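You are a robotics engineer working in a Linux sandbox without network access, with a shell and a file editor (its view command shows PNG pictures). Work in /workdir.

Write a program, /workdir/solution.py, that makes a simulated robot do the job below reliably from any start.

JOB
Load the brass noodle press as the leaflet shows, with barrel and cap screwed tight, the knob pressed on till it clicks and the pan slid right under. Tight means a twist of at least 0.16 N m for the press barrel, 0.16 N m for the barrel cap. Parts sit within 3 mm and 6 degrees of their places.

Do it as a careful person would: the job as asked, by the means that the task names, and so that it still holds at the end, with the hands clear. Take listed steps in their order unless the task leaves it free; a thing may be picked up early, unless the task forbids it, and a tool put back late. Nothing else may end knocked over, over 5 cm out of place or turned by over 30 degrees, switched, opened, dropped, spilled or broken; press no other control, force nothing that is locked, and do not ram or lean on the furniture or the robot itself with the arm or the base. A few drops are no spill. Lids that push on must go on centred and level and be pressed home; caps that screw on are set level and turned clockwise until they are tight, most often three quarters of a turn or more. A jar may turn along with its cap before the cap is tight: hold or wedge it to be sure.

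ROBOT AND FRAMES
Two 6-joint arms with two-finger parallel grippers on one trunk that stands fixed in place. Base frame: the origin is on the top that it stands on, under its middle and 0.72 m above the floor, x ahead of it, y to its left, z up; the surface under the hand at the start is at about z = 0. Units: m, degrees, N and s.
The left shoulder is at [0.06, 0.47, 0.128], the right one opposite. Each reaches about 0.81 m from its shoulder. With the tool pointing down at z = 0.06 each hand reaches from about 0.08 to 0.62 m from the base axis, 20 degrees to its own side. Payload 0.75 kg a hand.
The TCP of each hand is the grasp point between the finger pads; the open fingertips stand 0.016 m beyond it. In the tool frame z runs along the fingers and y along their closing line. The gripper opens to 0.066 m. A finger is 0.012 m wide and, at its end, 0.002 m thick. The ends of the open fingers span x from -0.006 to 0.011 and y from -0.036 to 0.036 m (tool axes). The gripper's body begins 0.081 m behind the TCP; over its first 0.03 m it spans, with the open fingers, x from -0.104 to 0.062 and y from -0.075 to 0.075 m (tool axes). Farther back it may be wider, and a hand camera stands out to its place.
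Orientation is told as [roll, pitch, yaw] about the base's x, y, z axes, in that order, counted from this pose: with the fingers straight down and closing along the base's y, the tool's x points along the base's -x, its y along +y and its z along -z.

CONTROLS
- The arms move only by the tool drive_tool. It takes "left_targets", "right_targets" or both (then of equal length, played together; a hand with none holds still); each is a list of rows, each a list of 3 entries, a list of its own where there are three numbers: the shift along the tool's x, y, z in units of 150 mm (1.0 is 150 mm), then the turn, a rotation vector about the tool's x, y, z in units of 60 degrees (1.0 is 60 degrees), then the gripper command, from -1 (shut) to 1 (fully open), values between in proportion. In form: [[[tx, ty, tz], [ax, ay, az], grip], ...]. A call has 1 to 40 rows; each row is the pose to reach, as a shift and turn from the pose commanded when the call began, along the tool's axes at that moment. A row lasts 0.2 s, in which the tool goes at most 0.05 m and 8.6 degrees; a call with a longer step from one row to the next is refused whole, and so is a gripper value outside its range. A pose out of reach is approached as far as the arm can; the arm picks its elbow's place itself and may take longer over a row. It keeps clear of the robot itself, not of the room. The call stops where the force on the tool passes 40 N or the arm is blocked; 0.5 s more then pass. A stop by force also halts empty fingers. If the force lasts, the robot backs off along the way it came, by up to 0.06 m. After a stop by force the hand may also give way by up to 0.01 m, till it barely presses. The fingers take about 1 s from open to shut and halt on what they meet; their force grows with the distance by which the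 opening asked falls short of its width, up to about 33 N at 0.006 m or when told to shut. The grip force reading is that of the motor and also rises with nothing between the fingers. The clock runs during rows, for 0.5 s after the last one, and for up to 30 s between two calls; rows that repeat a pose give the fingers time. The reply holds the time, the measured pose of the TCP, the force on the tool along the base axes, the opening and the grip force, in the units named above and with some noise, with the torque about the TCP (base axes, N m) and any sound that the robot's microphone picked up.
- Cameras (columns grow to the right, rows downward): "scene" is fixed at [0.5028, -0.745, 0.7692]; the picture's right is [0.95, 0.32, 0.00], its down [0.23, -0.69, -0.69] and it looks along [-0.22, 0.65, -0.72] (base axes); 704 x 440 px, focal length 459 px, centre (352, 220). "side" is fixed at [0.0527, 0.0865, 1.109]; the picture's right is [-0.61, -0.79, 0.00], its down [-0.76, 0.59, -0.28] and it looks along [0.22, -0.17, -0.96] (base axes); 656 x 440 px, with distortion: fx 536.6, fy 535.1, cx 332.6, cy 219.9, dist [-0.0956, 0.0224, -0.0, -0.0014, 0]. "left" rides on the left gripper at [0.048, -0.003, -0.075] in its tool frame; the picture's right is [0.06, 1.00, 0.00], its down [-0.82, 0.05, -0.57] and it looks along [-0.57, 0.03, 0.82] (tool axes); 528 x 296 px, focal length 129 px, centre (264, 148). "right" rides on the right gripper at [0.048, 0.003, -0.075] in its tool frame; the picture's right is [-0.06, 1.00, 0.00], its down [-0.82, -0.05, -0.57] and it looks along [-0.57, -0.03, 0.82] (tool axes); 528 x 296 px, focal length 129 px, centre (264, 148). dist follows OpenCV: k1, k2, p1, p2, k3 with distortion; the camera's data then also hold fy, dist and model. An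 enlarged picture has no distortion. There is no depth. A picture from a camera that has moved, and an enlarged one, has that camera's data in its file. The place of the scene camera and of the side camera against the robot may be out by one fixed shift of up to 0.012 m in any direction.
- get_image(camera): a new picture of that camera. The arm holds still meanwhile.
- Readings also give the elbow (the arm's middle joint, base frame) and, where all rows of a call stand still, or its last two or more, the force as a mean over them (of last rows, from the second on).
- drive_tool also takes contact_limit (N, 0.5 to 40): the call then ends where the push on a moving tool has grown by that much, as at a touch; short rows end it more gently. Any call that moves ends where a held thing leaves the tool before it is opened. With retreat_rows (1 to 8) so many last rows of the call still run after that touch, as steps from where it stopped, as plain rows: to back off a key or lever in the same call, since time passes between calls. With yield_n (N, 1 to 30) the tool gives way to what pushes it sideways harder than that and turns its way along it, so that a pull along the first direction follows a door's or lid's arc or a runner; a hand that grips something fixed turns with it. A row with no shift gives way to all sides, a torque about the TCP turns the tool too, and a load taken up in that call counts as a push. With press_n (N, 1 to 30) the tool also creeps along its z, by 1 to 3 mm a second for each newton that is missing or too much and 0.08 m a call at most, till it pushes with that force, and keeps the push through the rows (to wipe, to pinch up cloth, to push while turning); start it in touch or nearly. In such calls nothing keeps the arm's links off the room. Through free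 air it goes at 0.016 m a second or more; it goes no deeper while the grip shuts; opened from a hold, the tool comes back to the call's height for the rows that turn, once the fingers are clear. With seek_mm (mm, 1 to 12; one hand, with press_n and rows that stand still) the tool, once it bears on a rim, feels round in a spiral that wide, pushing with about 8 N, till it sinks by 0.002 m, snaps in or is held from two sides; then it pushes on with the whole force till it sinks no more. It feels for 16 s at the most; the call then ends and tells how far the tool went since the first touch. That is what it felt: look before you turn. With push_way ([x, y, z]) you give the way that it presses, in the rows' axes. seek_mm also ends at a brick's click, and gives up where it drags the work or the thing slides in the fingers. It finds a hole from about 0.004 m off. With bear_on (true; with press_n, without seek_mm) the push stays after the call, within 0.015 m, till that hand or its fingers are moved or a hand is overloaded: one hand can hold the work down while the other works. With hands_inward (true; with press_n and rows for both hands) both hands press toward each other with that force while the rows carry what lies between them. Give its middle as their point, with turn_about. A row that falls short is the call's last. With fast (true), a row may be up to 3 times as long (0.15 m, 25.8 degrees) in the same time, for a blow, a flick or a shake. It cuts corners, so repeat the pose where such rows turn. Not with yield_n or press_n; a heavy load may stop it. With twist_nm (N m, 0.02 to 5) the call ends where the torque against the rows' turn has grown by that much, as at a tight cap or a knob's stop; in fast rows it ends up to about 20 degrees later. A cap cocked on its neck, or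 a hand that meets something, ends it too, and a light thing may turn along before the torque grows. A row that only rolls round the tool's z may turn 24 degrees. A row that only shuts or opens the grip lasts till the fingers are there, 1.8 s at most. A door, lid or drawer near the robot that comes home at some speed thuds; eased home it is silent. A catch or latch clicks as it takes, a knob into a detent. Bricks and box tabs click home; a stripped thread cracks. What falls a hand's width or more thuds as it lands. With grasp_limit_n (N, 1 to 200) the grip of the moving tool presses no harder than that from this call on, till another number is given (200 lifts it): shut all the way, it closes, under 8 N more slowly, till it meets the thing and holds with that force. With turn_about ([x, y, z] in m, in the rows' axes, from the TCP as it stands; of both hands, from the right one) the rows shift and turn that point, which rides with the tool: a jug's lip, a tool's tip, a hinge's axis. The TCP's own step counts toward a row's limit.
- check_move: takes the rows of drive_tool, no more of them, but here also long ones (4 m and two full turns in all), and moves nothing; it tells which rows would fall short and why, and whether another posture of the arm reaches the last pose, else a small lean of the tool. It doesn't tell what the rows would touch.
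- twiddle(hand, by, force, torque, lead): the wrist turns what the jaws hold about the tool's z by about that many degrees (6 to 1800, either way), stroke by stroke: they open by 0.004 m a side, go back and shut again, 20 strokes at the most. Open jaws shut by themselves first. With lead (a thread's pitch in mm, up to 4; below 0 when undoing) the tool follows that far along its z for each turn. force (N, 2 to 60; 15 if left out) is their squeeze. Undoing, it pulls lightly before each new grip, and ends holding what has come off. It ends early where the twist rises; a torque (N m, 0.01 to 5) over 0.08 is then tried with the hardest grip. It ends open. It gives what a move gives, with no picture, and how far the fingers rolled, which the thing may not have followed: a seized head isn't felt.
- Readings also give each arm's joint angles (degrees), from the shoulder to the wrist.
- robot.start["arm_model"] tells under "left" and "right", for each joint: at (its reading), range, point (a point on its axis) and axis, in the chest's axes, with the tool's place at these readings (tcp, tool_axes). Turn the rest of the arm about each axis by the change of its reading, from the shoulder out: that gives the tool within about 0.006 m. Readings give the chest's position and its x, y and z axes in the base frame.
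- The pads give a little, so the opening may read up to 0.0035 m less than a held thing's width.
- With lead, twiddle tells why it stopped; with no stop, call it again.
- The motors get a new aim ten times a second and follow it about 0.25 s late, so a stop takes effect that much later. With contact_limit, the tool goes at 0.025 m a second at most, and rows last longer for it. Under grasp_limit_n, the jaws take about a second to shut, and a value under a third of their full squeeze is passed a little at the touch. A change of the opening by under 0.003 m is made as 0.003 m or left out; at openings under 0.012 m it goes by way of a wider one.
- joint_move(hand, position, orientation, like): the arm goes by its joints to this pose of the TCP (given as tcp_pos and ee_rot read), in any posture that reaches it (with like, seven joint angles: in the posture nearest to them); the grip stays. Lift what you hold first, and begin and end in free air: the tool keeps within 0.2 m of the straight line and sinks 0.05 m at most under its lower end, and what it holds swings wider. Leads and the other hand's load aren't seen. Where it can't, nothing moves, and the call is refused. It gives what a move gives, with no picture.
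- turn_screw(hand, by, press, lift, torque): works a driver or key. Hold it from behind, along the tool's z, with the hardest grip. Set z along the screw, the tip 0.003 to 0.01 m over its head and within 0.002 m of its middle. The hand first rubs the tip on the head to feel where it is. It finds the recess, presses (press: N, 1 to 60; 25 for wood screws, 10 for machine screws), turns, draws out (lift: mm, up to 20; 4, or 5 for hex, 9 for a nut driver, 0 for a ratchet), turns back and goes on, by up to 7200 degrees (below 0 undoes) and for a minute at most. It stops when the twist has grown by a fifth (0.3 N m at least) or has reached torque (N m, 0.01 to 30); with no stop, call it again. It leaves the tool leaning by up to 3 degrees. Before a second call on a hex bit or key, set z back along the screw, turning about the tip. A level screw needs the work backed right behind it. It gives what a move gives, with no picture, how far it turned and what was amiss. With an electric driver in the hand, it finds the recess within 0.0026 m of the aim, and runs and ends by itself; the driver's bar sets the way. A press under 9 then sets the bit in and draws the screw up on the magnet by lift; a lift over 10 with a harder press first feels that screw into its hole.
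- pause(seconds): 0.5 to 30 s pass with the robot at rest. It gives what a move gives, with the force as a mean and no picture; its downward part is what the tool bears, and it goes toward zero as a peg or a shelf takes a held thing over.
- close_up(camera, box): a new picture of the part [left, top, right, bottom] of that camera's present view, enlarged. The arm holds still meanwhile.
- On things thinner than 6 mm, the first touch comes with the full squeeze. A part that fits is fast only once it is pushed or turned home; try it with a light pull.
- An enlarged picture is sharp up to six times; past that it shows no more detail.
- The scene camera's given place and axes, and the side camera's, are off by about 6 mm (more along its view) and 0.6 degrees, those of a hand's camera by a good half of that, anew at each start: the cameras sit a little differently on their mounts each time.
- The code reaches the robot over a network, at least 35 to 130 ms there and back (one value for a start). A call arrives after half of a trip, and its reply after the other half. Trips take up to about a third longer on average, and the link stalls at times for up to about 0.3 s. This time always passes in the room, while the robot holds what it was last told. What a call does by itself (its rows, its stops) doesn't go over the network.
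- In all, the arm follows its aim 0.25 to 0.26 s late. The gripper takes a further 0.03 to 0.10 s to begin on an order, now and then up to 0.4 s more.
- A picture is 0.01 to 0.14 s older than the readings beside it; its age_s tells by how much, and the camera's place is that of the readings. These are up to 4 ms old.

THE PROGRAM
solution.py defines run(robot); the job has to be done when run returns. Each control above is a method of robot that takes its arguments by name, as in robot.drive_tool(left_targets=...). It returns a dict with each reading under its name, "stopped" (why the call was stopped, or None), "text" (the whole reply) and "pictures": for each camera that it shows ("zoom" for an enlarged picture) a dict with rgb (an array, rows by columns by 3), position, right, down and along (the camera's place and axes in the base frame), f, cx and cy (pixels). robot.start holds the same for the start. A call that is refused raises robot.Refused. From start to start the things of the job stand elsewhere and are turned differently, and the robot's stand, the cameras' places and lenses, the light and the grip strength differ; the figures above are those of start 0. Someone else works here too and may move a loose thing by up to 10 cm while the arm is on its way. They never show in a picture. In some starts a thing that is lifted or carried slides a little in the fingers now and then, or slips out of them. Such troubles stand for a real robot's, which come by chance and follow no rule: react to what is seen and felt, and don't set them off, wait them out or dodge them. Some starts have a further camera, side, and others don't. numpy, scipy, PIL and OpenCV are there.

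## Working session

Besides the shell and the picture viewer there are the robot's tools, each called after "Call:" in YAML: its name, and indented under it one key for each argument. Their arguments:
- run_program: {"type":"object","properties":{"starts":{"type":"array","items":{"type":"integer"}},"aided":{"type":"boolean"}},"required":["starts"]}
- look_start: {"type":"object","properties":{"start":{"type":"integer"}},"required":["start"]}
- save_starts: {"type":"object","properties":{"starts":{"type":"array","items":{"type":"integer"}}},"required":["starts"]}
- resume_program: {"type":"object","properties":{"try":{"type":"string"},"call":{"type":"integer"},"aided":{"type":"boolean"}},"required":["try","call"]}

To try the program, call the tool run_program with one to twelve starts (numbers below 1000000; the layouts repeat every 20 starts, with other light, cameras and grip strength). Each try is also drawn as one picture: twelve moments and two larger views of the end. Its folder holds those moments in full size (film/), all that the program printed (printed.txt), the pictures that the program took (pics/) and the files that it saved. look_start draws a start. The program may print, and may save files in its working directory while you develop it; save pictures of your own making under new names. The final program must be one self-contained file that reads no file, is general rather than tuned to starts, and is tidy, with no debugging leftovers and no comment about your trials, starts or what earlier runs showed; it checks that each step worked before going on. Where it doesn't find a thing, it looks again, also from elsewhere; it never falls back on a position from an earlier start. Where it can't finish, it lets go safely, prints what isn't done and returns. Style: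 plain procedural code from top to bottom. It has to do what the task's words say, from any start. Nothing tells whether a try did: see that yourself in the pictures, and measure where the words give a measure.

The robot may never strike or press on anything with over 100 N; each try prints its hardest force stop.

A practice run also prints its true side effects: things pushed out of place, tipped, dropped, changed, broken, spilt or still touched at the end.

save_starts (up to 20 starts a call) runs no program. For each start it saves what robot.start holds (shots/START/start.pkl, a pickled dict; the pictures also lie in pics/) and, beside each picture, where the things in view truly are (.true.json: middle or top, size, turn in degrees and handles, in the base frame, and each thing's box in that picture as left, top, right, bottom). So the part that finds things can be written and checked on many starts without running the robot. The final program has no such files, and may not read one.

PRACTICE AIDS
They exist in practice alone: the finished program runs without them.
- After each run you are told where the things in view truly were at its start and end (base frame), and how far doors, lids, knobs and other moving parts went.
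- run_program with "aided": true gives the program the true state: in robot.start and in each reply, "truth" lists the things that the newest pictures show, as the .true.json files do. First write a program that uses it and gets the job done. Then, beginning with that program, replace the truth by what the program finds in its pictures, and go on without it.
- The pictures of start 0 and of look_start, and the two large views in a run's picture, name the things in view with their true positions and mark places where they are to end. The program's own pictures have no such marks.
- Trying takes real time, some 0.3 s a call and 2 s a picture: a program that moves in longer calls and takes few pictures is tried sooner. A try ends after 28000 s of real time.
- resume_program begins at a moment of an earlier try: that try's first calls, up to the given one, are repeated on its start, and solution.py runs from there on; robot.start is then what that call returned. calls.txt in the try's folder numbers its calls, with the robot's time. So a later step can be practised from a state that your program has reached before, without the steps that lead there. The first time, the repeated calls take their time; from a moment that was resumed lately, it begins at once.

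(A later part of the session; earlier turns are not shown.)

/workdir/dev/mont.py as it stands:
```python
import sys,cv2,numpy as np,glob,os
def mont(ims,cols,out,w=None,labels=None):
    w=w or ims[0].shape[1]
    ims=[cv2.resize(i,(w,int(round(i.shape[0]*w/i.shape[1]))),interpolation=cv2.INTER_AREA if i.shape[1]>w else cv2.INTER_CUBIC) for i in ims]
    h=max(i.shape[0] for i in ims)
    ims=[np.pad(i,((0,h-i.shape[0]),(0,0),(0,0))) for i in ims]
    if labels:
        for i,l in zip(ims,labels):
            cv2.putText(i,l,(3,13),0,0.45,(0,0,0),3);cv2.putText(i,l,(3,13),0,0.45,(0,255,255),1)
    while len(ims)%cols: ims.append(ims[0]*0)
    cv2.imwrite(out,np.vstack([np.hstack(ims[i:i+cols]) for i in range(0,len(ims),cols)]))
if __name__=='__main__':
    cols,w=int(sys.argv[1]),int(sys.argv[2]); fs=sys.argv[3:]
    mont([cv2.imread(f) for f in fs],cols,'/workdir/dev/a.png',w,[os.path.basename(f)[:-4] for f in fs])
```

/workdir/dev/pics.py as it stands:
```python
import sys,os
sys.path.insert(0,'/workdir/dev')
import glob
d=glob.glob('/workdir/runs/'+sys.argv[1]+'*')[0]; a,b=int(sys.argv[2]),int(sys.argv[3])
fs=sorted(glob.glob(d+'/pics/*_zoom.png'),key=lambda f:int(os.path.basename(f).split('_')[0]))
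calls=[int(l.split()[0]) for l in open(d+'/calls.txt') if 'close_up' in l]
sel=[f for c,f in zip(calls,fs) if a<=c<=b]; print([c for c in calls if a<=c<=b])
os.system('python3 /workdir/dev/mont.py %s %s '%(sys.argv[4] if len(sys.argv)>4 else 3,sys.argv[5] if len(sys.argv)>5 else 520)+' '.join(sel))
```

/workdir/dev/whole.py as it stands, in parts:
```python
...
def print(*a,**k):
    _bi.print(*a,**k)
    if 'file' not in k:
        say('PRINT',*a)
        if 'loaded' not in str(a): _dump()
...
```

Call:
run_program:
  starts: [1004,1006,92,93,94,95,96,97,98,99,81,84]
  aided: true

```text
start 1004: the program ran to its end; ended at 1006 s after 1020 calls; force stops 0; side effects: none; picture: runs/056_start1004/film.png
truly, at the start (base frame, m): die cup middle [0.128, 0.111, 0.009], turned -25.0 degrees; pandan dough middle [0.195, 0.1, 0.023], turned 5.0 degrees; piston middle [0.514, -0.098, 0.044], turned 40.0 degrees; catch pan middle [0.251, -0.366, 0.02], turned -145.0 degrees; press barrel middle [0.386, 0.138, 0.026], turned -136.0 degrees; barrel cap middle [0.199, -0.111, 0.009], turned 91.0 degrees; push knob middle [0.265, -0.158, 0.016], turned 174.0 degrees; flat dough saucer middle [0.29, 0.25, 0.003], turned -90.0 degrees; leaflet middle [0.686, -0.034, 0.133], turned -92.0 degrees
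truly, at the end (base frame, m): die cup middle [0.38, -0.05, 0.099], turned -22.0 degrees; pandan dough middle [0.38, -0.051, 0.116], turned -20.0 degrees; piston middle [0.38, -0.05, 0.182], turned 68.0 degrees; catch pan middle [0.351, -0.051, 0.034], turned -89.0 degrees; press barrel middle [0.38, -0.05, 0.13], turned 165.0 degrees; barrel cap middle [0.38, -0.05, 0.169], turned 122.0 degrees; push knob middle [0.38, -0.05, 0.23], turned 170.0 degrees; flat dough saucer middle [0.29, 0.25, 0.003], turned -90.0 degrees
Setback: the barrel does not go into its place.
The press is loaded.

start 1006: the program ran to its end; ended at 925 s after 883 calls; force stops 0; side effects: none; picture: runs/056_start1006/film.png
truly, at the start (base frame, m): die cup middle [0.166, -0.054, 0.009], turned -27.0 degrees; pandan dough middle [0.324, 0.391, 0.023], turned 179.0 degrees; piston middle [0.39, 0.116, 0.044], turned 139.0 degrees; catch pan middle [0.367, -0.282, 0.02], turned -136.0 degrees; press barrel middle [0.434, 0.204, 0.026], turned -18.0 degrees; barrel cap middle [0.403, -0.126, 0.009], turned 92.0 degrees; push knob middle [0.098, -0.246, 0.016], turned 90.0 degrees; flat dough saucer middle [0.24, 0.3, 0.003], turned -90.0 degrees; leaflet middle [0.621, 0.03, 0.133], turned -83.0 degrees
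truly, at the end (base frame, m): die cup middle [0.33, 0.0, 0.099], turned -43.0 degrees; pandan dough middle [0.33, 0.001, 0.116], turned 132.0 degrees; piston middle [0.33, 0.0, 0.182], turned 131.0 degrees; catch pan middle [0.302, 0.0, 0.034], turned -90.0 degrees; press barrel middle [0.33, 0.0, 0.13], turned -70.0 degrees; barrel cap middle [0.33, 0.0, 0.169], turned 125.0 degrees; push knob middle [0.331, 0.0, 0.23], turned -21.0 degrees; flat dough saucer middle [0.24, 0.3, 0.003], turned -90.0 degrees
The press is loaded.

start 92: the program ran to its end; ended at 845 s after 832 calls; force stops 0; side effects: none; picture: runs/056_start92/film.png
truly, at the start (base frame, m): die cup middle [0.171, 0.182, 0.009], turned -61.0 degrees; pandan dough middle [0.213, 0.033, 0.023], turned 149.0 degrees; piston middle [0.336, -0.156, 0.044], turned -87.0 degrees; catch pan middle [0.363, -0.374, 0.02], turned 67.0 degrees; press barrel middle [0.309, 0.151, 0.026], turned 71.0 degrees; barrel cap middle [0.246, -0.145, 0.009], turned 123.0 degrees; push knob middle [0.165, -0.229, 0.016], turned 149.0 degrees; flat dough saucer middle [0.24, 0.3, 0.003], turned -90.0 degrees; leaflet middle [0.618, 0.04, 0.133], turned -85.0 degrees
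truly, at the end (base frame, m): die cup middle [0.331, 0.0, 0.099], turned -60.0 degrees; pandan dough middle [0.33, 0.0, 0.116], turned -166.0 degrees; piston middle [0.331, 0.0, 0.182], turned -72.0 degrees; catch pan middle [0.302, 0.001, 0.034], turned -90.0 degrees; press barrel middle [0.33, 0.0, 0.13], turned -19.0 degrees; barrel cap middle [0.33, 0.0, 0.169], turned -179.0 degrees; push knob middle [0.331, 0.0, 0.23], turned 97.0 degrees; flat dough saucer middle [0.24, 0.3, 0.003], turned -90.0 degrees
The press is loaded.

start 93: the program ran to its end; ended at 986 s after 900 calls; force stops 0; side effects: none; picture: runs/056_start93/film.png
truly, at the start (base frame, m): die cup middle [0.226, 0.021, 0.009], turned -134.0 degrees; pandan dough middle [0.185, 0.101, 0.023], turned 113.0 degrees; piston middle [0.487, 0.059, 0.044], turned -10.0 degrees; catch pan middle [0.518, -0.329, 0.02], turned -4.0 degrees; press barrel middle [0.416, 0.193, 0.026], turned 0.0 degrees; barrel cap middle [0.24, -0.081, 0.009], turned -173.0 degrees; push knob middle [0.272, -0.176, 0.016], turned -76.0 degrees; flat dough saucer middle [0.29, 0.25, 0.003], turned -90.0 degrees; leaflet middle [0.684, -0.037, 0.133], turned -89.0 degrees
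truly, at the end (base frame, m): die cup middle [0.38, -0.05, 0.099], turned -152.0 degrees; pandan dough middle [0.38, -0.051, 0.116], turned 95.0 degrees; piston middle [0.38, -0.049, 0.182], turned -30.0 degrees; catch pan middle [0.352, -0.05, 0.034], turned -90.0 degrees; press barrel middle [0.38, -0.05, 0.13], turned 176.0 degrees; barrel cap middle [0.38, -0.05, 0.169], turned -9.0 degrees; push knob middle [0.38, -0.049, 0.23], turned -56.0 degrees; flat dough saucer middle [0.29, 0.25, 0.003], turned -90.0 degrees
Setback: the barrel slipped out of the fingers.
The press is loaded.

start 94: the program ran to its end; ended at 844 s after 881 calls; force stops 0; side effects: none; picture: runs/056_start94/film.png
truly, at the start (base frame, m): die cup middle [0.274, 0.017, 0.009], turned 178.0 degrees; pandan dough middle [0.465, 0.083, 0.023], turned 20.0 degrees; piston middle [0.204, -0.125, 0.044], turned -91.0 degrees; catch pan middle [0.36, -0.297, 0.02], turned 25.0 degrees; press barrel middle [0.252, 0.11, 0.026], turned -99.0 degrees; barrel cap middle [0.208, -0.012, 0.009], turned 0.0 degrees; push knob middle [0.122, -0.194, 0.016], turned 68.0 degrees; flat dough saucer middle [0.29, 0.25, 0.003], turned -90.0 degrees; leaflet middle [0.658, -0.015, 0.133], turned -99.0 degrees
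truly, at the end (base frame, m): die cup middle [0.38, -0.05, 0.099], turned -107.0 degrees; pandan dough middle [0.38, -0.05, 0.116], turned 1.0 degrees; piston middle [0.38, -0.05, 0.182], turned -106.0 degrees; catch pan middle [0.352, -0.049, 0.034], turned -90.0 degrees; press barrel middle [0.38, -0.05, 0.13], turned 151.0 degrees; barrel cap middle [0.38, -0.05, 0.169], turned -65.0 degrees; push knob middle [0.38, -0.05, 0.23], turned 64.0 degrees; flat dough saucer middle [0.29, 0.25, 0.003], turned -90.0 degrees
Setback: the pan does not seem to be right under the press.
The press is loaded.

start 95: the program ran to its end; ended at 817 s after 828 calls; force stops 0; side effects: none; picture: runs/056_start95/film.png
truly, at the start (base frame, m): die cup middle [0.175, -0.209, 0.009], turned 70.0 degrees; pandan dough middle [0.465, 0.039, 0.023], turned 88.0 degrees; piston middle [0.239, -0.025, 0.044], turned -68.0 degrees; catch pan middle [0.454, -0.351, 0.02], turned -6.0 degrees; press barrel middle [0.368, 0.134, 0.026], turned 117.0 degrees; barrel cap middle [0.368, -0.193, 0.009], turned -115.0 degrees; push knob middle [0.052, -0.241, 0.016], turned 31.0 degrees; flat dough saucer middle [0.29, 0.25, 0.003], turned -90.0 degrees; leaflet middle [0.606, -0.03, 0.133], turned -91.0 degrees
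truly, at the end (base frame, m): die cup middle [0.381, -0.05, 0.099], turned 47.0 degrees; pandan dough middle [0.38, -0.05, 0.116], turned 132.0 degrees; piston middle [0.38, -0.05, 0.182], turned -89.0 degrees; catch pan middle [0.352, -0.049, 0.034], turned -90.0 degrees; press barrel middle [0.38, -0.05, 0.13], turned 77.0 degrees; barrel cap middle [0.38, -0.05, 0.169], turned -56.0 degrees; push knob middle [0.38, -0.05, 0.23], turned -76.0 degrees; flat dough saucer middle [0.29, 0.25, 0.003], turned -90.0 degrees
The press is loaded.

start 96: the program ran to its end; ended at 840 s after 813 calls; force stops 0; side effects: none; picture: runs/056_start96/film.png
truly, at the start (base frame, m): die cup middle [0.395, 0.425, 0.009], turned 52.0 degrees; pandan dough middle [0.361, 0.249, 0.023], turned -111.0 degrees; piston middle [0.461, -0.173, 0.044], turned -147.0 degrees; catch pan middle [0.333, -0.15, 0.02], turned 18.0 degrees; press barrel middle [0.471, 0.264, 0.026], turned -97.0 degrees; barrel cap middle [0.186, -0.022, 0.009], turned -159.0 degrees; push knob middle [0.217, -0.208, 0.016], turned -115.0 degrees; flat dough saucer middle [0.24, 0.4, 0.003], turned -90.0 degrees; leaflet middle [0.628, 0.129, 0.133], turned -92.0 degrees
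truly, at the end (base frame, m): die cup middle [0.33, 0.1, 0.099], turned 16.0 degrees; pandan dough middle [0.33, 0.099, 0.116], turned -129.0 degrees; piston middle [0.331, 0.1, 0.182], turned -162.0 degrees; catch pan middle [0.302, 0.101, 0.034], turned -90.0 degrees; press barrel middle [0.33, 0.1, 0.13], turned -146.0 degrees; barrel cap middle [0.33, 0.1, 0.169], turned -140.0 degrees; push knob middle [0.331, 0.1, 0.23], turned -82.0 degrees; flat dough saucer middle [0.24, 0.4, 0.003], turned -90.0 degrees
Setback: the die cup is not where it was.
The press is loaded.

start 97: the program ran to its end; ended at 818 s after 844 calls; force stops 0; side effects: none; picture: runs/056_start97/film.png
truly, at the start (base frame, m): die cup middle [0.223, -0.024, 0.009], turned 110.0 degrees; pandan dough middle [0.298, 0.063, 0.023], turned -41.0 degrees; piston middle [0.356, -0.229, 0.044], turned -149.0 degrees; catch pan middle [0.405, -0.398, 0.02], turned 19.0 degrees; press barrel middle [0.51, 0.113, 0.026], turned 38.0 degrees; barrel cap middle [0.235, -0.167, 0.009], turned -109.0 degrees; push knob middle [0.147, -0.158, 0.016], turned -67.0 degrees; flat dough saucer middle [0.29, 0.25, 0.003], turned -90.0 degrees; leaflet middle [0.672, -0.086, 0.133], turned -89.0 degrees
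truly, at the end (base frame, m): die cup middle [0.38, -0.05, 0.099], turned 88.0 degrees; pandan dough middle [0.38, -0.05, 0.116], turned -45.0 degrees; piston middle [0.38, -0.049, 0.182], turned -136.0 degrees; catch pan middle [0.352, -0.05, 0.034], turned -90.0 degrees; press barrel middle [0.38, -0.05, 0.13], turned 90.0 degrees; barrel cap middle [0.38, -0.05, 0.169], turned -161.0 degrees; push knob middle [0.38, -0.049, 0.23], turned -109.0 degrees; flat dough saucer middle [0.29, 0.25, 0.003], turned -90.0 degrees
Setback: the dough is not where it was.
The press is loaded.

start 98: the program ran to its end; ended at 864 s after 827 calls; force stops 0; side effects: none; picture: runs/056_start98/film.png
truly, at the start (base frame, m): die cup middle [0.171, 0.103, 0.009], turned 44.0 degrees; pandan dough middle [0.079, 0.155, 0.023], turned 1.0 degrees; piston middle [0.187, -0.037, 0.044], turned 39.0 degrees; catch pan middle [0.424, -0.401, 0.02], turned -76.0 degrees; press barrel middle [0.42, 0.178, 0.026], turned 74.0 degrees; barrel cap middle [0.201, -0.2, 0.009], turned 164.0 degrees; push knob middle [0.297, -0.16, 0.016], turned -103.0 degrees; flat dough saucer middle [0.24, 0.3, 0.003], turned -90.0 degrees; leaflet middle [0.612, 0.0, 0.133], turned -92.0 degrees
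truly, at the end (base frame, m): die cup middle [0.33, 0.0, 0.099], turned 48.0 degrees; pandan dough middle [0.33, 0.0, 0.116], turned 27.0 degrees; piston middle [0.33, 0.0, 0.182], turned 35.0 degrees; catch pan middle [0.3, 0.0, 0.034], turned -90.0 degrees; press barrel middle [0.33, 0.0, 0.13], turned 162.0 degrees; barrel cap middle [0.33, 0.0, 0.169], turned 170.0 degrees; push knob middle [0.33, 0.0, 0.23], turned -119.0 degrees; flat dough saucer middle [0.24, 0.3, 0.003], turned -90.0 degrees
Setback: the pan is not where it was.
The press is loaded.

start 99: the program ran to its end; ended at 909 s after 879 calls; force stops 0; side effects: none; picture: runs/056_start99/film.png
truly, at the start (base frame, m): die cup middle [0.423, 0.276, 0.009], turned 58.0 degrees; pandan dough middle [0.267, 0.191, 0.023], turned 31.0 degrees; piston middle [0.382, -0.132, 0.044], turned 103.0 degrees; catch pan middle [0.279, -0.416, 0.02], turned -9.0 degrees; press barrel middle [0.42, 0.07, 0.026], turned 96.0 degrees; barrel cap middle [0.171, -0.067, 0.009], turned 78.0 degrees; push knob middle [0.309, -0.223, 0.016], turned 0.0 degrees; flat dough saucer middle [0.24, 0.3, 0.003], turned -90.0 degrees; leaflet middle [0.621, 0.029, 0.133], turned -84.0 degrees
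truly, at the end (base frame, m): die cup middle [0.33, 0.0, 0.099], turned 34.0 degrees; pandan dough middle [0.33, 0.0, 0.116], turned 17.0 degrees; piston middle [0.33, 0.0, 0.182], turned 133.0 degrees; catch pan middle [0.302, 0.0, 0.034], turned -90.0 degrees; press barrel middle [0.33, 0.0, 0.13], turned 139.0 degrees; barrel cap middle [0.33, 0.0, 0.169], turned 142.0 degrees; push knob middle [0.331, 0.0, 0.23], turned 20.0 degrees; flat dough saucer middle [0.24, 0.3, 0.003], turned -90.0 degrees
Setback: the barrel slipped out of the fingers.
The press is loaded.

start 81: the program ran to its end; ended at 933 s after 880 calls; force stops 0; side effects: none; picture: runs/056_start81/film.png
truly, at the start (base frame, m): die cup middle [0.183, 0.201, 0.009], turned 157.0 degrees; pandan dough middle [0.039, -0.082, 0.023], turned -102.0 degrees; piston middle [0.124, 0.083, 0.044], turned 42.0 degrees; catch pan middle [0.332, -0.373, 0.02], turned 180.0 degrees; press barrel middle [0.311, 0.057, 0.026], turned 93.0 degrees; barrel cap middle [0.024, -0.2, 0.009], turned 178.0 degrees; push knob middle [0.14, -0.241, 0.016], turned 57.0 degrees; leaflet middle [0.479, -0.05, 0.133], turned -87.0 degrees; flat dough saucer middle [0.09, 0.25, 0.003], turned -90.0 degrees; colander middle [0.47, 0.39, 0.063], turned -82.0 degrees
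truly, at the end (base frame, m): die cup middle [0.18, -0.05, 0.099], turned 148.0 degrees; pandan dough middle [0.18, -0.05, 0.116], turned -90.0 degrees; piston middle [0.18, -0.05, 0.182], turned 31.0 degrees; catch pan middle [0.152, -0.05, 0.034], turned -91.0 degrees; press barrel middle [0.18, -0.05, 0.13], turned 132.0 degrees; barrel cap middle [0.18, -0.05, 0.169], turned 156.0 degrees; push knob middle [0.18, -0.05, 0.23], turned 61.0 degrees; colander middle [0.47, 0.39, 0.063], turned -82.0 degrees; flat dough saucer middle [0.09, 0.25, 0.003], turned -90.0 degrees
Setback: the dough is not where it was.
The press is loaded.

start 84: the program ran to its end; ended at 816 s after 807 calls; force stops 0; side effects: none; picture: runs/056_start84/film.png
truly, at the start (base frame, m): die cup middle [0.128, 0.111, 0.009], turned -25.0 degrees; pandan dough middle [0.195, 0.1, 0.023], turned 5.0 degrees; piston middle [0.514, -0.098, 0.044], turned 40.0 degrees; catch pan middle [0.251, -0.366, 0.02], turned -145.0 degrees; press barrel middle [0.386, 0.139, 0.026], turned -136.0 degrees; barrel cap middle [0.199, -0.11, 0.009], turned 91.0 degrees; push knob middle [0.265, -0.157, 0.016], turned 174.0 degrees; flat dough saucer middle [0.29, 0.25, 0.003], turned -90.0 degrees; leaflet middle [0.686, -0.034, 0.133], turned -92.0 degrees
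truly, at the end (base frame, m): die cup middle [0.38, -0.05, 0.099], turned -17.0 degrees; pandan dough middle [0.379, -0.05, 0.116], turned -28.0 degrees; piston middle [0.38, -0.049, 0.182], turned 40.0 degrees; catch pan middle [0.352, -0.049, 0.034], turned -90.0 degrees; press barrel middle [0.38, -0.05, 0.13], turned 48.0 degrees; barrel cap middle [0.38, -0.05, 0.169], turned 55.0 degrees; push knob middle [0.38, -0.049, 0.23], turned 173.0 degrees; flat dough saucer middle [0.29, 0.25, 0.003], turned -90.0 degrees
The press is loaded.
```

```bash
cd /workdir; sed -n '/===== die cup/,/DONE barrel/p' runs/056_start1004/log.txt | grep -v " fit " | grep -v stroke | cut -c1-170
```

```text
[52 63s] ===== die cup cpu 39
[52 63s] PLAN die cup right 21 14.999999999999998 None 0.8s
[54 98s] ENDS die cup lean 0 ['0.24', '0.06'] 
[60 104s]   creep [ 2.11 -0.14 16.87] -> [-0.13 -0.31 -0.01] rot [0.12 0.66 2.98] in 4 elbow 57
[64 106s]   creep [-0.4  -0.48 13.05] -> [-0.57 -0.5   0.16] rot [-0.06  0.89  3.69] in 3 elbow 58
[69 110s]   creep [-0.37 -0.65  7.95] -> [ 0.67 -0.62 -1.42] rot [-0.52  0.85  4.27] in 4 elbow 58
[70 111s] GRASP die cup right opening 36.5 est [-249.57  162.67    6.95] truth ([0.13, 0.109, 0.009], 0, -26.0) tilt 15
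[72 113s] ENDS die cup lean 1 ['0.21', '0.08'] 
[74 120s] WATCH left tilt 48 [-67.61 117.52 216.17]
[78 120s] AIM die cup views 4 est [  1.47  -5.07 127.16] 1.2 true [  2.  -5. 127.] 1 rod 
[81 124s]   creep [ 0.41 -0.6   5.93] -> [-0.33 -0.44 -0.23] rot [-0.01  0.1   0.06] in 2 elbow 73
[85 124s] AIM die cup views 4 est [  0.15  -0.26 110.6 ] 0.2 true [  0.   0. 110.] 0 rod 
[92 132s]   creep [ 0.13 -0.27 14.1 ] -> [0.03 0.66 4.53] rot [ 0.08  0.13 -0.15] in 7 elbow 74
[96 132s] AIM die cup views 4 est [ -0.03   0.51 101.19] 0.2 true [  0.   1. 101.] 0 rod 
[102 136s] ENDS die cup lean 0 ['0.28', '0.05'] 
[102 136s] INSPECT die cup True [-0.76 -0.13 90.5 ] 0.4 truth ([0.379, -0.05, 0.099], 0, -22.0)
[102 136s] DONE die cup truth ([0.379, -0.05, 0.099], 0, -22.0)
[102 136s] checkpoint die cup
[102 136s] ===== dough cpu 47
[104 145s] PLAN dough right 21 14.999999999999998 None 0.9s
[112 158s]   creep [ 1.88 -1.52 15.45] -> [-0.77 -0.44 -0.62] rot [ 0.52  0.59 -2.5 ] in 4 elbow 58
[118 162s]   creep [-1.12 -0.32 22.09] -> [ 0.41 -0.26 -0.14] rot [ 0.74  0.01 -1.26] in 5 elbow 61
[122 164s]   creep [ 0.39 -0.29  7.3 ] -> [-0.17 -0.3   0.69] rot [ 0.54  0.   -1.45] in 3 elbow 61
[123 168s] GRASP dough right opening 26.2 est [-182.9   152.15   21.68] truth ([0.194, 0.101, 0.023], 0, 5.0) tilt 15
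[127 176s] WATCH left tilt 48 [-68.56 114.1  224.65]
[131 176s] AIM dough views 4 est [  1.95  -4.14 149.82] 0.6 true [  2.  -4. 149.] 1 rod 
[134 180s]   creep [-0.06 -0.18  4.95] -> [-0.72 -0.49 -0.05] rot [ 0.07  0.35 -0.22] in 2 elbow 70
[138 180s] AIM dough views 4 est [ -0.66   0.03 134.55] 0.4 true [ -1.   0. 134.] 0 rod 
[147 188s]   creep [-0.81  0.03 16.95] -> [ 0.91 -0.47 -0.61] rot [-0.29 -0.47  0.08] in 9 elbow 73
[151 188s] AIM dough views 4 est [  0.74  -0.53 117.37] 0.4 true [  1.   0. 117.] 1 rod 
[157 193s] INSPECT dough True [ 0.22 -0.61 93.67] 0.4 truth ([0.38, -0.05, 0.116], 0, -22.0)
[157 193s] DONE dough truth ([0.38, -0.05, 0.116], 0, -22.0)
[157 193s] checkpoint dough
[157 193s] ===== barrel cpu 55
[159 201s] PLAN barrel left 9 -75.0 None 0.5s
[167 210s]   creep [ 1.48 -0.29 15.46] -> [0.08 0.11 0.29] rot [ 0.12  0.29 -0.19] in 4 elbow 83
[175 216s]   creep [-0.22  0.17 44.35] -> [-0.34 -0.41  0.49] rot [ 0.48  0.21 -0.32] in 7 elbow 86
[180 219s]   creep [-0.78 -1.55  8.47] -> [0.25 0.62 0.54] rot [ 0.61 -0.06 -0.36] in 4 elbow 87
[181 221s] GRASP barrel left opening 43.2 est [  7.09 197.04  22.73] truth ([0.386, 0.138, 0.026], 95, -135.0) tilt 20
[185 235s] WATCH right tilt 48 [ -50.51 -125.88  213.23]
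[189 235s] AIM barrel views 4 est [ -2.15  -0.06 193.68] 1.7 true [ -4.  -5. 197.] 1 rod 
[191 238s]   creep [-0.43  0.34  2.91] -> [-0.04  0.12  0.3 ] rot [0.15 0.46 0.09] in 1 elbow 81
[195 238s] AIM barrel views 4 est [  1.04   5.13 171.65] 1.8 true [  0.   0. 175.] 1 rod 
[202 245s]   creep [-0.81  0.31 13.88] -> [-0.03  0.55 -0.87] rot [-0.41  0.27  0.05] in 7 elbow 83
[206 245s] AIM barrel views 4 est [  0.31   4.54 157.92] 0.6 true [  0.   1. 160.] 0 rod 
[210 245s] AIM barrel views 4 est [  1.09   6.03 155.99] 1.1 true [  0.   1. 159.] 0 rod 
[213 251s]   creep [-0.36  1.17  5.54] -> [ 0.75  0.78 -1.56] rot [ 0.02 -0.07  0.17] in 2 elbow 83
[217 251s] AIM barrel views 4 est [  1.03   5.04 142.19] 0.1 true [  1.   1. 144.] 0 rod 
[228 261s]   creep [0.98 5.1  8.2 ] -> [ 0.85 -0.69  3.99] rot [-2.59 -0.52 -0.34] in 11 elbow 84
[232 261s] AIM barrel views 4 est [  0.61   1.33 138.01] 2.6 true [  0.  -3. 140.] 2 rod 
[237 265s] AIM barrel views 4 est [  1.44   1.61 153.39] 1.1 true [  0.  -4. 157.] 1 rod 
[242 270s]   creep [-0.68 -0.13  6.95] -> [ 0.7  -0.17  0.02] rot [-0.59  0.22  0.15] in 4 elbow 83
[246 270s] AIM barrel views 4 est [  1.04   4.54 141.74] 0.9 true [  1.   0. 144.] 1 rod 
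[258 281s]   creep [1.24 3.95 7.75] -> [ 0.74 -0.32  3.55] rot [-2.36 -0.88 -0.68] in 12 elbow 84
[262 281s] AIM barrel views 4 est [  1.2    2.32 136.28] 1.9 true [  1.  -3. 140.] 2 rod 
[267 284s] AIM barrel views 4 est [  1.71   5.76 155.01] 1.2 true [  1.   1. 159.] 1 rod 
[271 288s]   creep [-0.62  0.66  8.22] -> [-0.06 -0.61 -2.36] rot [-0.19 -0.33 -0.14] in 3 elbow 84
[275 288s] AIM barrel views 4 est [ -1.18   3.8  138.69] 0.3 true [ -1.   0. 141.] 0 rod 
[288 300s]   creep [-0.23  3.55  4.69] -> [ 0.68 -0.68  3.36] rot [-0.74 -1.08 -0.88] in 13 elbow 85
[292 300s] AIM barrel views 4 est [ -0.1    1.15 135.96] 0.3 true [ -2.  -4. 140.] 1 rod 
[297 302s] AIM barrel views 4 est [  0.15   4.19 151.36] 1.5 true [ -1.  -1. 155.] 1 rod 
[301 307s]   creep [0.38 0.45 6.47] -> [-0.21  0.49 -1.27] rot [-0.06  0.45 -0.19] in 3 elbow 86
[305 307s] AIM barrel views 4 est [  1.84   3.77 141.18] 0.5 true [  2.   0. 143.] 0 rod 
[314 316s]   creep [0.31 4.02 7.19] -> [ 0.8  -0.36  3.46] rot [-1.46 -0.31 -0.42] in 9 elbow 86
[318 316s] AIM barrel views 4 est [  2.62   1.73 135.98] 1.2 true [  1.  -3. 140.] 1 rod 
[319 318s] PRINT Setback: the barrel does not go into its place.
[320 320s]   push [0. 0. 0.] read [0.6, -1.1, -3.9] None z 167.7
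[321 320s]   push [0. 0. 0.] read [-0.2, 1.2, -3.4] None z 207.5
[338 344s]   creep [ 0.58  0.45 16.28] -> [ 0.04 -0.65  1.5 ] rot [-0.56  0.4   0.15] in 8 elbow 82
[361 375s] SURVEY {'barrel': ([166.0, 9.0, 25.0], 95)} stand [387.75 -48.97]
[361 375s] PLAN barrel left 12 -52.5 None 0.6s
[370 394s]   creep [-0.89 -3.77 14.92] -> [ 0.45  0.65 -0.94] rot [ 0.87 -0.64 -0.48] in 5 elbow 69
[378 400s]   creep [ 0.68  0.26 43.8 ] -> [ 0.51 -0.63  0.16] rot [ 0.47 -0.36 -0.16] in 7 elbow 72
[382 403s]   creep [ 1.46 -1.67  7.77] -> [-0.92  0.7   0.33] rot [ 0.85  0.67 -0.13] in 3 elbow 72
[383 405s] GRASP barrel left opening 43.8 est [-231.1    62.11   26.27] truth ([0.159, 0.01, 0.025], 95, -71.0) tilt 43
[387 415s] WATCH right tilt 48 [ -81.62 -108.4   212.98]
[391 415s] AIM barrel views 4 est [ -3.46  -3.07 193.61] 1.9 true [ -3.  -4. 194.] 2 rod 
[394 420s]   creep [-0.13  1.83  1.33] -> [0.86 0.24 0.22] rot [-0.41  0.71  0.38] in 2 elbow 74
[398 420s] AIM barrel views 4 est [  1.74   0.37 177.64] 0.5 true [  2.  -1. 178.] 3 rod 
[406 427s]   creep [ 1.55  0.07 15.65] -> [-1.38 -0.15 -0.09] rot [-0.79  1.1   0.03] in 8 elbow 76
[410 427s] AIM barrel views 4 est [ -0.34   0.16 162.39] 1.3 true [  0.  -1. 163.] 3 rod 
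[414 427s] AIM barrel views 4 est [  1.11  -0.26 162.44] 0.9 true [  1.   0. 162.] 3 rod 
[416 433s]   creep [-0.27  1.21  3.94] -> [-0.62  0.3  -0.14] rot [-0.08  0.15  0.25] in 1 elbow 80
[420 433s] AIM barrel views 4 est [ -1.67   0.07 145.13] 0.9 true [ -1.   0. 145.] 2 rod 
[428 441s]   creep [-2.29  0.23 11.13] -> [-0.2  -0.36  2.27] rot [-0.28 -0.06  0.58] in 8 elbow 81
[432 441s] AIM barrel views 4 est [ -0.25  -0.33 136.34] 1.1 true [  0.   0. 136.] 0 rod 
[438 446s] INSPECT barrel True [-0.11 -0.54 96.13] 0.8 truth ([0.38, -0.05, 0.136], 0, 166.0)
[446 463s]   creep [-0.09  0.3   4.18] -> [ 0.2   0.52 -1.01] rot [-0.02 -0.04  0.03] in 2 elbow 46
[474 491s]   creep [0.63 0.39 9.93] -> [-0.   -0.28  0.46] rot [-0.21  0.09 -0.07] in 3 elbow 46
[502 518s]   creep [-0.09  0.11  6.31] -> [-0.2   0.03 -1.13] rot [-0.17  0.23 -0.1 ] in 3 elbow 47
[531 546s]   creep [ 0.01 -0.39  8.28] -> [ 0.19 -0.16  0.29] rot [-0.02 -0.05  0.09] in 4 elbow 47
[551 566s] DONE barrel truth ([0.38, -0.05, 0.13], 0, 165.0)
```

```bash
cd /workdir && for r in 94 98; do sed -n '/===== pan/,$p' runs/056_start$r/log.txt | grep -v " fit " | cut -c1-170 | tail -26; echo; done; python3 - <<'EOF'
import re,glob,collections
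for f in sorted(glob.glob('/workdir/runs/05[346]_start*/log.txt')):
    c=collections.Counter(re.findall(r'AIM (.+?) views',open(f).read()))
    print(f.split('/')[3],dict(c))
EOF
```

```text
[762 733s] AIM pan views 3 est [-84.78   0.81  38.92] 0.4 true [-86.   2.  40.] 1 rod 
[778 749s]   creep [-2.86  1.32 17.03] -> [-1.04 -0.24 -1.44] rot [-0.02 -0.37 -0.29] in 5 elbow 90
[784 753s]   creep [-0.62 -0.3  20.6 ] -> [-0.02  0.37 -0.1 ] rot [ 0.18 -0.76 -0.61] in 5 elbow 92
[789 756s]   creep [0.21 0.7  7.42] -> [-0.09 -0.69 -1.14] rot [-0.1  -0.98 -0.17] in 4 elbow 93
[790 758s] GRASP pan right opening 13.3 est [-53.18   0.4   34.55] truth ([0.327, -0.049, 0.034], 0, -89.0) tilt 15
[793 758s] AIM pan views 3 est [-53.41  -0.15  33.67] 0.5 true [-53.   1.  34.] 0 rod 
[806 766s] AIM pan views 3 est [-28.26  -0.83  33.45] 0.3 true [-28.   0.  34.] 0 rod 
[810 768s] AIM pan views 3 est [-27.77   0.3   39.39] 0.7 true [-28.   1.  41.] 0 rod 
[822 778s]   creep [-1.31  0.3   7.1 ] -> [-1.09  2.3   3.4 ] rot [ 0.13 -1.79  0.22] in 12 elbow 90
[827 782s] INSPECT pan True [-4.17  2.67 13.87] 0.0 truth ([0.352, -0.047, 0.034], 0, -90.0)
[827 782s] PRINT Setback: the pan does not seem to be right under the press.
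[828 784s]   push [0. 0. 0.] read [2.5, 5.5, 0.3] None z 85.1
[836 800s] INSPECT pan True [-2.4   2.91 13.53] 0.1 truth ([0.352, -0.047, 0.034], 0, -90.0)
[843 812s]   creep [ 0.58  0.85 16.32] -> [-0.1   0.53  0.22] rot [-0.06  0.55  0.08] in 5 elbow 86
[849 816s]   creep [-0.72  0.84 21.54] -> [-0.41 -0.23 -0.07] rot [-0.21  0.8   0.12] in 5 elbow 88
[854 819s]   creep [-0.53 -0.16  8.55] -> [-0.38 -0.18 -0.31] rot [-0.13  0.79  0.2 ] in 4 elbow 88
[855 820s] GRASP pan right opening 13.3 est [-25.68   2.25  34.44] truth ([0.352, -0.047, 0.034], 0, -90.0) tilt 14
[858 820s] AIM pan views 3 est [-26.26   1.85  34.16] 1.0 true [-28.   3.  34.] 0 rod 
[862 822s] AIM pan views 3 est [-26.06   2.08  35.15] 2.1 true [-28.   3.  34.] 0 rod 
[866 825s] AIM pan views 3 est [-27.02   0.57  41.08] 0.5 true [-29.   1.  40.] 2 rod 
[875 833s]   creep [-0.48  0.61  8.89] -> [-0.27  0.37  1.07] rot [0.15 0.21 0.08] in 9 elbow 88
[880 836s] INSPECT pan True [-3.6  -0.2  14.27] 0.0 truth ([0.352, -0.049, 0.034], 0, -90.0)
[880 836s] DONE pan truth ([0.352, -0.049, 0.034], 0, -90.0)
[880 836s] checkpoint pan
[881 844s] PRINT The press is loaded.
[881 844s] END cpu 112

[699 725s] GRASP pan right opening 13.3 est [  98.2  -399.99   19.54] truth ([0.424, -0.401, 0.02], 0, -76.0) tilt 16
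[705 736s] AIM pan views 3 est [-134.94    1.73   74.23] 2.1 true [-136.    4.   72.] 2 rod 
[713 742s] AIM pan views 3 est [-129.49   -4.38   52.96] 0.9 true [-131.   -3.   52.] 1 rod 
[718 745s] AIM pan views 3 est [-128.64   -3.12   48.31] 0.8 true [-130.   -2.   48.] 0 rod 
[739 771s]   creep [ 0.3   0.72 16.06] -> [0.53 0.42 0.35] rot [-0.1  -0.   -1.17] in 5 elbow 76
[740 771s] PRINT Setback: the pan is not where it was.
[741 772s]   push [0. 0. 0.] read [0.2, -2.1, -1.3] None z 92.7
[749 788s] INSPECT pan True [-60.11  -2.07  13.59] 0.0 truth ([0.245, -0.002, 0.034], 0, -90.0)
[756 800s]   creep [ 1.28 -0.2  18.96] -> [0.48 0.46 0.19] rot [-0.31  0.15  0.06] in 5 elbow 78
[762 805s]   creep [ 0.58  1.13 22.71] -> [-0.99 -1.18 -0.29] rot [-0.67  0.58 -0.12] in 5 elbow 80
[767 808s]   creep [-0.89 -0.72  7.11] -> [-0.75  0.04 -0.02] rot [-0.46  0.56 -0.21] in 4 elbow 81
[768 810s] GRASP pan right opening 13.3 est [-84.53  -3.59  32.7 ] truth ([0.245, -0.002, 0.034], 0, -90.0) tilt 1
[771 810s] AIM pan views 3 est [-84.47  -4.5   32.27] 1.8 true [-85.  -2.  34.] 0 rod 
[788 828s]   creep [-1.24 -0.25 15.09] -> [ 0.44  0.15 -0.33] rot [ 0.44 -0.27 -0.19] in 5 elbow 80
[794 832s]   creep [ 0.44  0.11 22.05] -> [ 0.56 -0.45  0.58] rot [ 0.26 -0.41 -0.39] in 5 elbow 83
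[799 836s]   creep [ 0.84 -0.28  8.5 ] -> [-0.32  0.1   0.38] rot [ 0.32 -0.23 -0.27] in 4 elbow 83
[800 837s] GRASP pan right opening 13.3 est [-53.02  -1.72  34.  ] truth ([0.277, 0.0, 0.034], 0, -90.0) tilt 15
[803 837s] AIM pan views 3 est [-52.97   0.02  33.88] 0.5 true [-53.   0.  34.] 0 rod 
[813 844s] AIM pan views 3 est [-27.79   0.02  34.1 ] 0.6 true [-28.   0.  34.] 1 rod 
[817 846s] AIM pan views 3 est [-25.84  -0.48  37.37] 3.1 true [-29.  -1.  34.] 0 rod 
[821 851s]   creep [ 1.85 -0.69  6.73] -> [-0.02 -0.    5.05] rot [ 0.43 -2.51 -0.41] in 4 elbow 80
[826 855s] INSPECT pan True [-4.58  0.1  13.82] 0.1 truth ([0.3, 0.0, 0.034], 0, -90.0)
[826 855s] DONE pan truth ([0.3, 0.0, 0.034], 0, -90.0)
[826 855s] checkpoint pan
[827 864s] PRINT The press is loaded.
[827 864s] END cpu 115

053_start75 {'die cup': 3, 'dough': 3, 'barrel': 6, 'piston': 3, 'cap': 6, 'knob': 3, 'pan': 7}
053_start76 {'die cup': 3, 'dough': 3, 'barrel': 6, 'piston': 3, 'cap': 6, 'knob': 3, 'pan': 7}
053_start77 {'die cup': 3, 'dough': 3, 'barrel': 6, 'piston': 3, 'cap': 6, 'knob': 3, 'pan': 7}
054_start62 {'die cup': 3, 'dough': 3, 'barrel': 6, 'piston': 3, 'cap': 6, 'knob': 6, 'pan': 7}
054_start78 {'die cup': 3, 'dough': 3, 'barrel': 6, 'piston': 3, 'cap': 6, 'knob': 3, 'pan': 7}
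054_start79 {'die cup': 3, 'dough': 3, 'barrel': 6, 'piston': 3, 'cap': 6, 'knob': 3, 'pan': 9}
056_start1004 {'die cup': 3, 'dough': 3, 'barrel': 21, 'piston': 3, 'cap': 6, 'knob': 3, 'pan': 7}
056_start1006 {'die cup': 3, 'dough': 3, 'barrel': 6, 'piston': 3, 'cap': 6, 'knob': 3, 'pan': 7}
056_start81 {'die cup': 3, 'dough': 3, 'barrel': 6, 'piston': 3, 'cap': 6, 'knob': 3, 'pan': 9}
056_start84 {'die cup': 3, 'dough': 3, 'barrel': 6, 'piston': 3, 'cap': 6, 'knob': 3, 'pan': 9}
056_start92 {'die cup': 3, 'dough': 3, 'barrel': 6, 'piston': 3, 'cap': 6, 'knob': 6, 'pan': 7}
056_start93 {'die cup': 3, 'dough': 3, 'barrel': 6, 'piston': 3, 'cap': 6, 'knob': 3, 'pan': 7}
056_start94 {'die cup': 3, 'dough': 3, 'barrel': 6, 'piston': 3, 'cap': 6, 'knob': 3, 'pan': 12}
056_start95 {'die cup': 3, 'dough': 3, 'barrel': 6, 'piston': 3, 'cap': 6, 'knob': 3, 'pan': 7}
056_start96 {'die cup': 3, 'dough': 3, 'barrel': 6, 'piston': 3, 'cap': 6, 'knob': 3, 'pan': 7}
056_start97 {'die cup': 3, 'dough': 3, 'barrel': 6, 'piston': 3, 'cap': 6, 'knob': 3, 'pan': 7}
056_start98 {'die cup': 3, 'dough': 3, 'barrel': 6, 'piston': 3, 'cap': 6, 'knob': 3, 'pan': 7}
056_start99 {'die cup': 3, 'dough': 3, 'barrel': 6, 'piston': 3, 'cap': 6, 'knob': 3, 'pan': 7}
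```

```bash
cd /workdir && awk -F'[][ ]' '$2>=159 && $2<=232 || $2>=314 && $2<=319' runs/056_start1004/log.txt | cut -c1-170; ls runs/056_start1004/ov_*; grep -E "SURVEY" runs/056_start1004/log.txt | head -1
```

```text
[159 201s] PLAN barrel left 9 -75.0 None 0.5s
[161 205s]  fit barrel 0.90 n97 moved [ 0.56  4.5  -2.5 ] [-0.15  0.12 -0.27] sd [0.27 0.27 0.54 0.39 0.39 0.31]
[161 205s]  fit barrel 0.89 n96 moved [ 0.52  0.67 -2.44] [-0.12  0.1  -0.26] sd [0.27 0.27 0.55 0.39 0.39 0.31]
[163 207s]  fit barrel 0.88 n100 moved [-0.45  2.23 -0.02] [-0.18  0.18  0.01] sd [0.14 0.14 0.28 0.36 0.35 0.2 ]
[167 210s]   creep [ 1.48 -0.29 15.46] -> [0.08 0.11 0.29] rot [ 0.12  0.29 -0.19] in 4 elbow 83
[168 210s]  fit barrel 0.88 n104 moved [0.19 0.1  0.14] [-0.25  0.26  0.21] sd [0.13 0.13 0.23 0.35 0.34 0.19]
[175 216s]   creep [-0.22  0.17 44.35] -> [-0.34 -0.41  0.49] rot [ 0.48  0.21 -0.32] in 7 elbow 86
[176 216s]  fit barrel 0.83 n104 moved [0.39 1.17 0.29] [ 0.2  -0.19  0.05] sd [0.12 0.12 0.15 0.34 0.33 0.16]
[180 219s]   creep [-0.78 -1.55  8.47] -> [0.25 0.62 0.54] rot [ 0.61 -0.06 -0.36] in 4 elbow 87
[181 221s] GRASP barrel left opening 43.2 est [  7.09 197.04  22.73] truth ([0.386, 0.138, 0.026], 95, -135.0) tilt 20
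[183 223s]  fit work 0.80 n90 moved [ 1.61 -0.65  1.12] [-0.18  0.21 -0.08] sd [0.12 0.12 0.15 0.51 0.49 0.17]
[185 235s] WATCH right tilt 48 [ -50.51 -125.88  213.23]
[189 235s]  fit work 0.12 n53 moved [0.63 0.37 0.05] [ 0.02 -0.08 -0.02] sd [0.63 0.83 1.81 0.33 0.32 0.28]
[189 235s]  fit work 0.76 n136 moved [-0.45 -0.08 -0.24] [-0.15 -0.2  -0.07] sd [0.4  0.62 0.39 0.18 0.21 0.23]
[189 235s]  fit work 0.60 n141 moved [ 0.03 -0.8   0.75] [-0.09 -0.01  0.17] sd [0.25 1.38 1.26 0.14 0.14 0.17]
[189 235s]  fit work 0.82 n64 moved [ 0.38  0.29 -0.37] [-0.04  0.05  0.  ] sd [0.78 0.39 1.62 0.14 0.26 0.13]
[189 235s]  fit work 0.81 n65 moved [-1.38 -0.98 -1.07] [ 0.28  0.57 -0.05] sd [0.21 0.12 0.2  0.22 0.21 0.7 ]
[189 235s]  fit work 0.68 n307 moved [-2.79 -4.26  4.25] [-0.75 -0.83  0.04] sd [0.09 0.16 0.1  0.19 0.13 0.56]
[189 235s] AIM barrel views 4 est [ -2.15  -0.06 193.68] 1.7 true [ -4.  -5. 197.] 1 rod 
[191 238s]   creep [-0.43  0.34  2.91] -> [-0.04  0.12  0.3 ] rot [0.15 0.46 0.09] in 1 elbow 81
[195 238s]  fit work 0.28 n38 moved [ 1.42  0.65 -0.68] [ 0.05 -0.2   0.01] sd [0.66 1.3  1.76 0.33 0.3  0.31]
[195 238s]  fit work 0.75 n125 moved [-0.58 -0.37 -0.07] [-0.15 -0.17 -0.06] sd [0.37 0.61 0.42 0.18 0.22 0.23]
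[195 238s]  fit work 0.59 n134 moved [ 0.11 -0.69  0.64] [-0.04  0.03  0.12] sd [0.24 1.38 1.27 0.13 0.14 0.16]
[195 238s]  fit work 0.82 n69 moved [ 0.37  0.21 -0.45] [-0.02  0.04  0.01] sd [0.71 0.35 1.48 0.14 0.26 0.13]
[195 238s]  fit work 0.80 n68 moved [-0.73 -0.21 -0.43] [-0.13  0.38  0.03] sd [0.3  0.17 0.31 0.3  0.29 0.7 ]
[195 238s]  fit work 0.65 n290 moved [-2.38 -4.24  4.24] [-0.63 -0.96  0.06] sd [0.1  0.16 0.1  0.19 0.15 0.56]
[195 238s] AIM barrel views 4 est [  1.04   5.13 171.65] 1.8 true [  0.   0. 175.] 1 rod 
[202 245s]   creep [-0.81  0.31 13.88] -> [-0.03  0.55 -0.87] rot [-0.41  0.27  0.05] in 7 elbow 83
[206 245s]  fit work 0.40 n27 moved [ 1.67  0.29 -0.72] [ 0.03 -0.26 -0.04] sd [0.61 1.71 1.7  0.34 0.28 0.29]
[206 245s]  fit work 0.73 n109 moved [-0.44 -0.22 -0.16] [-0.16 -0.19 -0.05] sd [0.37 0.58 0.41 0.18 0.23 0.23]
[206 245s]  fit work 0.52 n112 moved [ 0.13 -0.52  0.49] [-0.07  0.01  0.18] sd [0.27 1.42 1.31 0.14 0.16 0.17]
[206 245s]  fit work 0.78 n83 moved [ 0.59  0.2  -0.61] [-0.02  0.12  0.01] sd [0.6  0.32 1.33 0.14 0.24 0.12]
[206 245s]  fit work 0.45 n316 moved [ 0.03 -0.7   0.36] [-0.78 -1.61  0.05] sd [0.09 0.12 0.11 0.19 0.14 0.69]
[206 245s]  fit work 0.45 n317 moved [ 0.02 -0.78  0.39] [-0.87 -1.6   0.06] sd [0.09 0.13 0.11 0.2  0.14 0.69]
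[206 245s] AIM barrel views 4 est [  0.31   4.54 157.92] 0.6 true [  0.   1. 160.] 0 rod 
[210 245s]  fit work 0.31 n18 moved [ 1.35  1.   -0.79] [ 0.09 -0.21 -0.21] sd [0.48 1.23 1.57 0.34 0.28 0.26]
[210 245s]  fit work 0.76 n132 moved [-0.36  0.14 -0.17] [-0.33 -0.14 -0.07] sd [0.28 0.39 0.34 0.16 0.15 0.16]
[210 245s]  fit work 0.62 n117 moved [ 0.27 -0.13  0.62] [-0.2   0.11  0.17] sd [0.19 1.2  1.13 0.11 0.12 0.11]
[210 245s]  fit work 0.80 n92 moved [ 0.64  0.2  -0.72] [-0.01  0.13  0.01] sd [0.56 0.28 1.28 0.13 0.2  0.11]
[210 245s]  fit work 0.74 n68 moved [-0.55  0.92 -1.26] [ 0.99  1.34 -0.15] sd [0.23 0.14 0.22 0.25 0.23 0.7 ]
[210 245s]  fit work 0.61 n273 moved [-2.06 -4.48  3.58] [-0.77 -0.85  0.03] sd [0.11 0.17 0.11 0.19 0.15 0.56]
[210 245s] AIM barrel views 4 est [  1.09   6.03 155.99] 1.1 true [  0.   1. 159.] 0 rod 
[213 251s]   creep [-0.36  1.17  5.54] -> [ 0.75  0.78 -1.56] rot [ 0.02 -0.07  0.17] in 2 elbow 83
[217 251s]  fit work 0.39 n22 moved [ 1.39  0.12 -1.29] [ 0.02 -0.29 -0.11] sd [0.5  1.69 1.66 0.33 0.28 0.29]
[217 251s]  fit work 0.77 n89 moved [-0.18  0.26 -0.36] [-0.29 -0.09 -0.04] sd [0.29 0.41 0.37 0.16 0.16 0.16]
[217 251s]  fit work 0.66 n78 moved [0.34 0.25 0.04] [-0.15  0.18  0.19] sd [0.21 1.24 1.19 0.12 0.13 0.11]
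[217 251s]  fit work 0.78 n103 moved [ 0.74  0.21 -0.94] [-0.02  0.16  0.02] sd [0.51 0.24 1.21 0.13 0.21 0.11]
[217 251s]  fit work 0.38 n291 moved [ 0.46 -0.92  1.1 ] [-0.68 -1.06  0.1 ] sd [0.09 0.13 0.12 0.2  0.14 0.69]
[217 251s]  fit work 0.38 n287 moved [ 0.62 -1.03  0.99] [-0.77 -0.97  0.11] sd [0.1  0.13 0.12 0.2  0.15 0.69]
[217 251s] AIM barrel views 4 est [  1.03   5.04 142.19] 0.1 true [  1.   1. 144.] 0 rod 
[228 261s]   creep [0.98 5.1  8.2 ] -> [ 0.85 -0.69  3.99] rot [-2.59 -0.52 -0.34] in 11 elbow 84
[232 261s]  fit work 0.46 n17 moved [ 1.27 -0.09 -1.37] [ 0.01 -0.3  -0.06] sd [0.5  1.62 1.63 0.33 0.28 0.29]
[232 261s]  fit work 0.77 n89 moved [ 0.04  0.41 -0.23] [-0.29 -0.1  -0.09] sd [0.3  0.41 0.41 0.16 0.16 0.16]
[232 261s]  fit work 0.72 n71 moved [0.35 0.1  0.39] [-0.18  0.19  0.18] sd [0.22 1.25 1.21 0.12 0.14 0.11]
[232 261s]  fit work 0.78 n110 moved [ 0.69  0.19 -0.84] [-0.01  0.16  0.01] sd [0.49 0.24 1.16 0.13 0.19 0.11]
[232 261s]  fit work 0.34 n295 moved [-0.01 -1.02  0.26] [-0.25  0.65  0.05] sd [0.1  0.14 0.12 0.21 0.15 0.69]
[232 261s]  fit work 0.37 n294 moved [ 0.15 -0.98  0.13] [-0.15  0.73  0.03] sd [0.1  0.14 0.12 0.21 0.15 0.69]
[232 261s] AIM barrel views 4 est [  0.61   1.33 138.01] 2.6 true [  0.  -3. 140.] 2 rod 
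[314 316s]   creep [0.31 4.02 7.19] -> [ 0.8  -0.36  3.46] rot [-1.46 -0.31 -0.42] in 9 elbow 86
[318 316s]  fit work 0.44 n14 moved [ 1.38 -0.01 -1.36] [ 0.02 -0.27 -0.05] sd [0.49 1.73 1.61 0.34 0.28 0.3 ]
[318 316s]  fit work 0.77 n87 moved [-0.32  0.15 -0.09] [-0.31 -0.09 -0.08] sd [0.3  0.42 0.42 0.16 0.16 0.16]
[318 316s]  fit work 0.71 n69 moved [0.34 0.15 0.27] [-0.17  0.19  0.17] sd [0.22 1.22 1.18 0.12 0.14 0.11]
[318 316s]  fit work 0.78 n104 moved [ 0.34 -0.03 -0.44] [0.02 0.11 0.03] sd [0.49 0.24 1.17 0.13 0.22 0.11]
[318 316s]  fit work 0.58 n76 moved [-0.04  0.97 -0.33] [ 0.82  1.57 -0.1 ] sd [0.33 0.21 0.32 0.33 0.32 0.7 ]
[318 316s]  fit work 0.61 n72 moved [-0.66  1.13 -0.51] [ 0.01 -0.5  -0.01] sd [0.37 0.22 0.33 0.36 0.34 0.7 ]
[318 316s]  fit work 0.60 n238 moved [-2.11 -3.81  4.12] [-0.78 -0.86  0.02] sd [0.12 0.16 0.12 0.18 0.16 0.56]
[318 316s] AIM barrel views 4 est [  2.62   1.73 135.98] 1.2 true [  1.  -3. 140.] 1 rod 
[319 318s] PRINT Setback: the barrel does not go into its place.
runs/056_start1004/ov_001_305_work_37.jpg
runs/056_start1004/ov_002_305_work_37.jpg
runs/056_start1004/ov_003_305_work_37.jpg
runs/056_start1004/ov_004_305_work_37.jpg
runs/056_start1004/ov_005_305_work_37.jpg
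runs/056_start1004/ov_006_305_work_37.jpg
runs/056_start1004/ov_007_318_work_58.jpg
runs/056_start1004/ov_008_318_work_60.jpg
runs/056_start1004/ov_009_318_work_59.jpg
runs/056_start1004/ov_010_318_work_59.jpg
runs/056_start1004/ov_011_318_work_59.jpg
[52 63s] SURVEY {'leaflet': ([674.0, -29.0, 134.0], 30), 'colander': ([674.0, 391.0, 63.0], 0), 'barrel': ([393.0, 140.0, 24.0], 95), 'cap': ([206.0, -110.0, 8.0], 0), 'die cup': ([135.0, 111.0, 8.0], 0), 'knob': ([273.0, -157.0, 16.0], 0), 'saucer': ([296.0, 254.0, 2.0], 0), 'dough': ([202.0, 101.0, 22.0], 0), 'pan': ([273.0, -385.0, 20.0], 0), 'piston': ([523.0, -95.0, 44.0], 0)} stand [387.75 -48.97]
```

```bash
cd /workdir && python3 dev/pics.py 055_start1004 212 316 6 320
```

```text
[214, 226, 227, 228, 229, 230, 231, 233, 234, 236, 237, 240, 241, 243, 244, 246, 247, 248, 249, 250, 251, 253, 254, 256, 257, 260, 261, 263, 264, 266, 267, 268, 269, 270, 271, 273, 274, 276, 277, 280, 281, 283, 284, 287, 293, 294, 295, 296, 297, 298, 300, 301, 303, 304, 307, 308, 310, 311, 314, 316]
```

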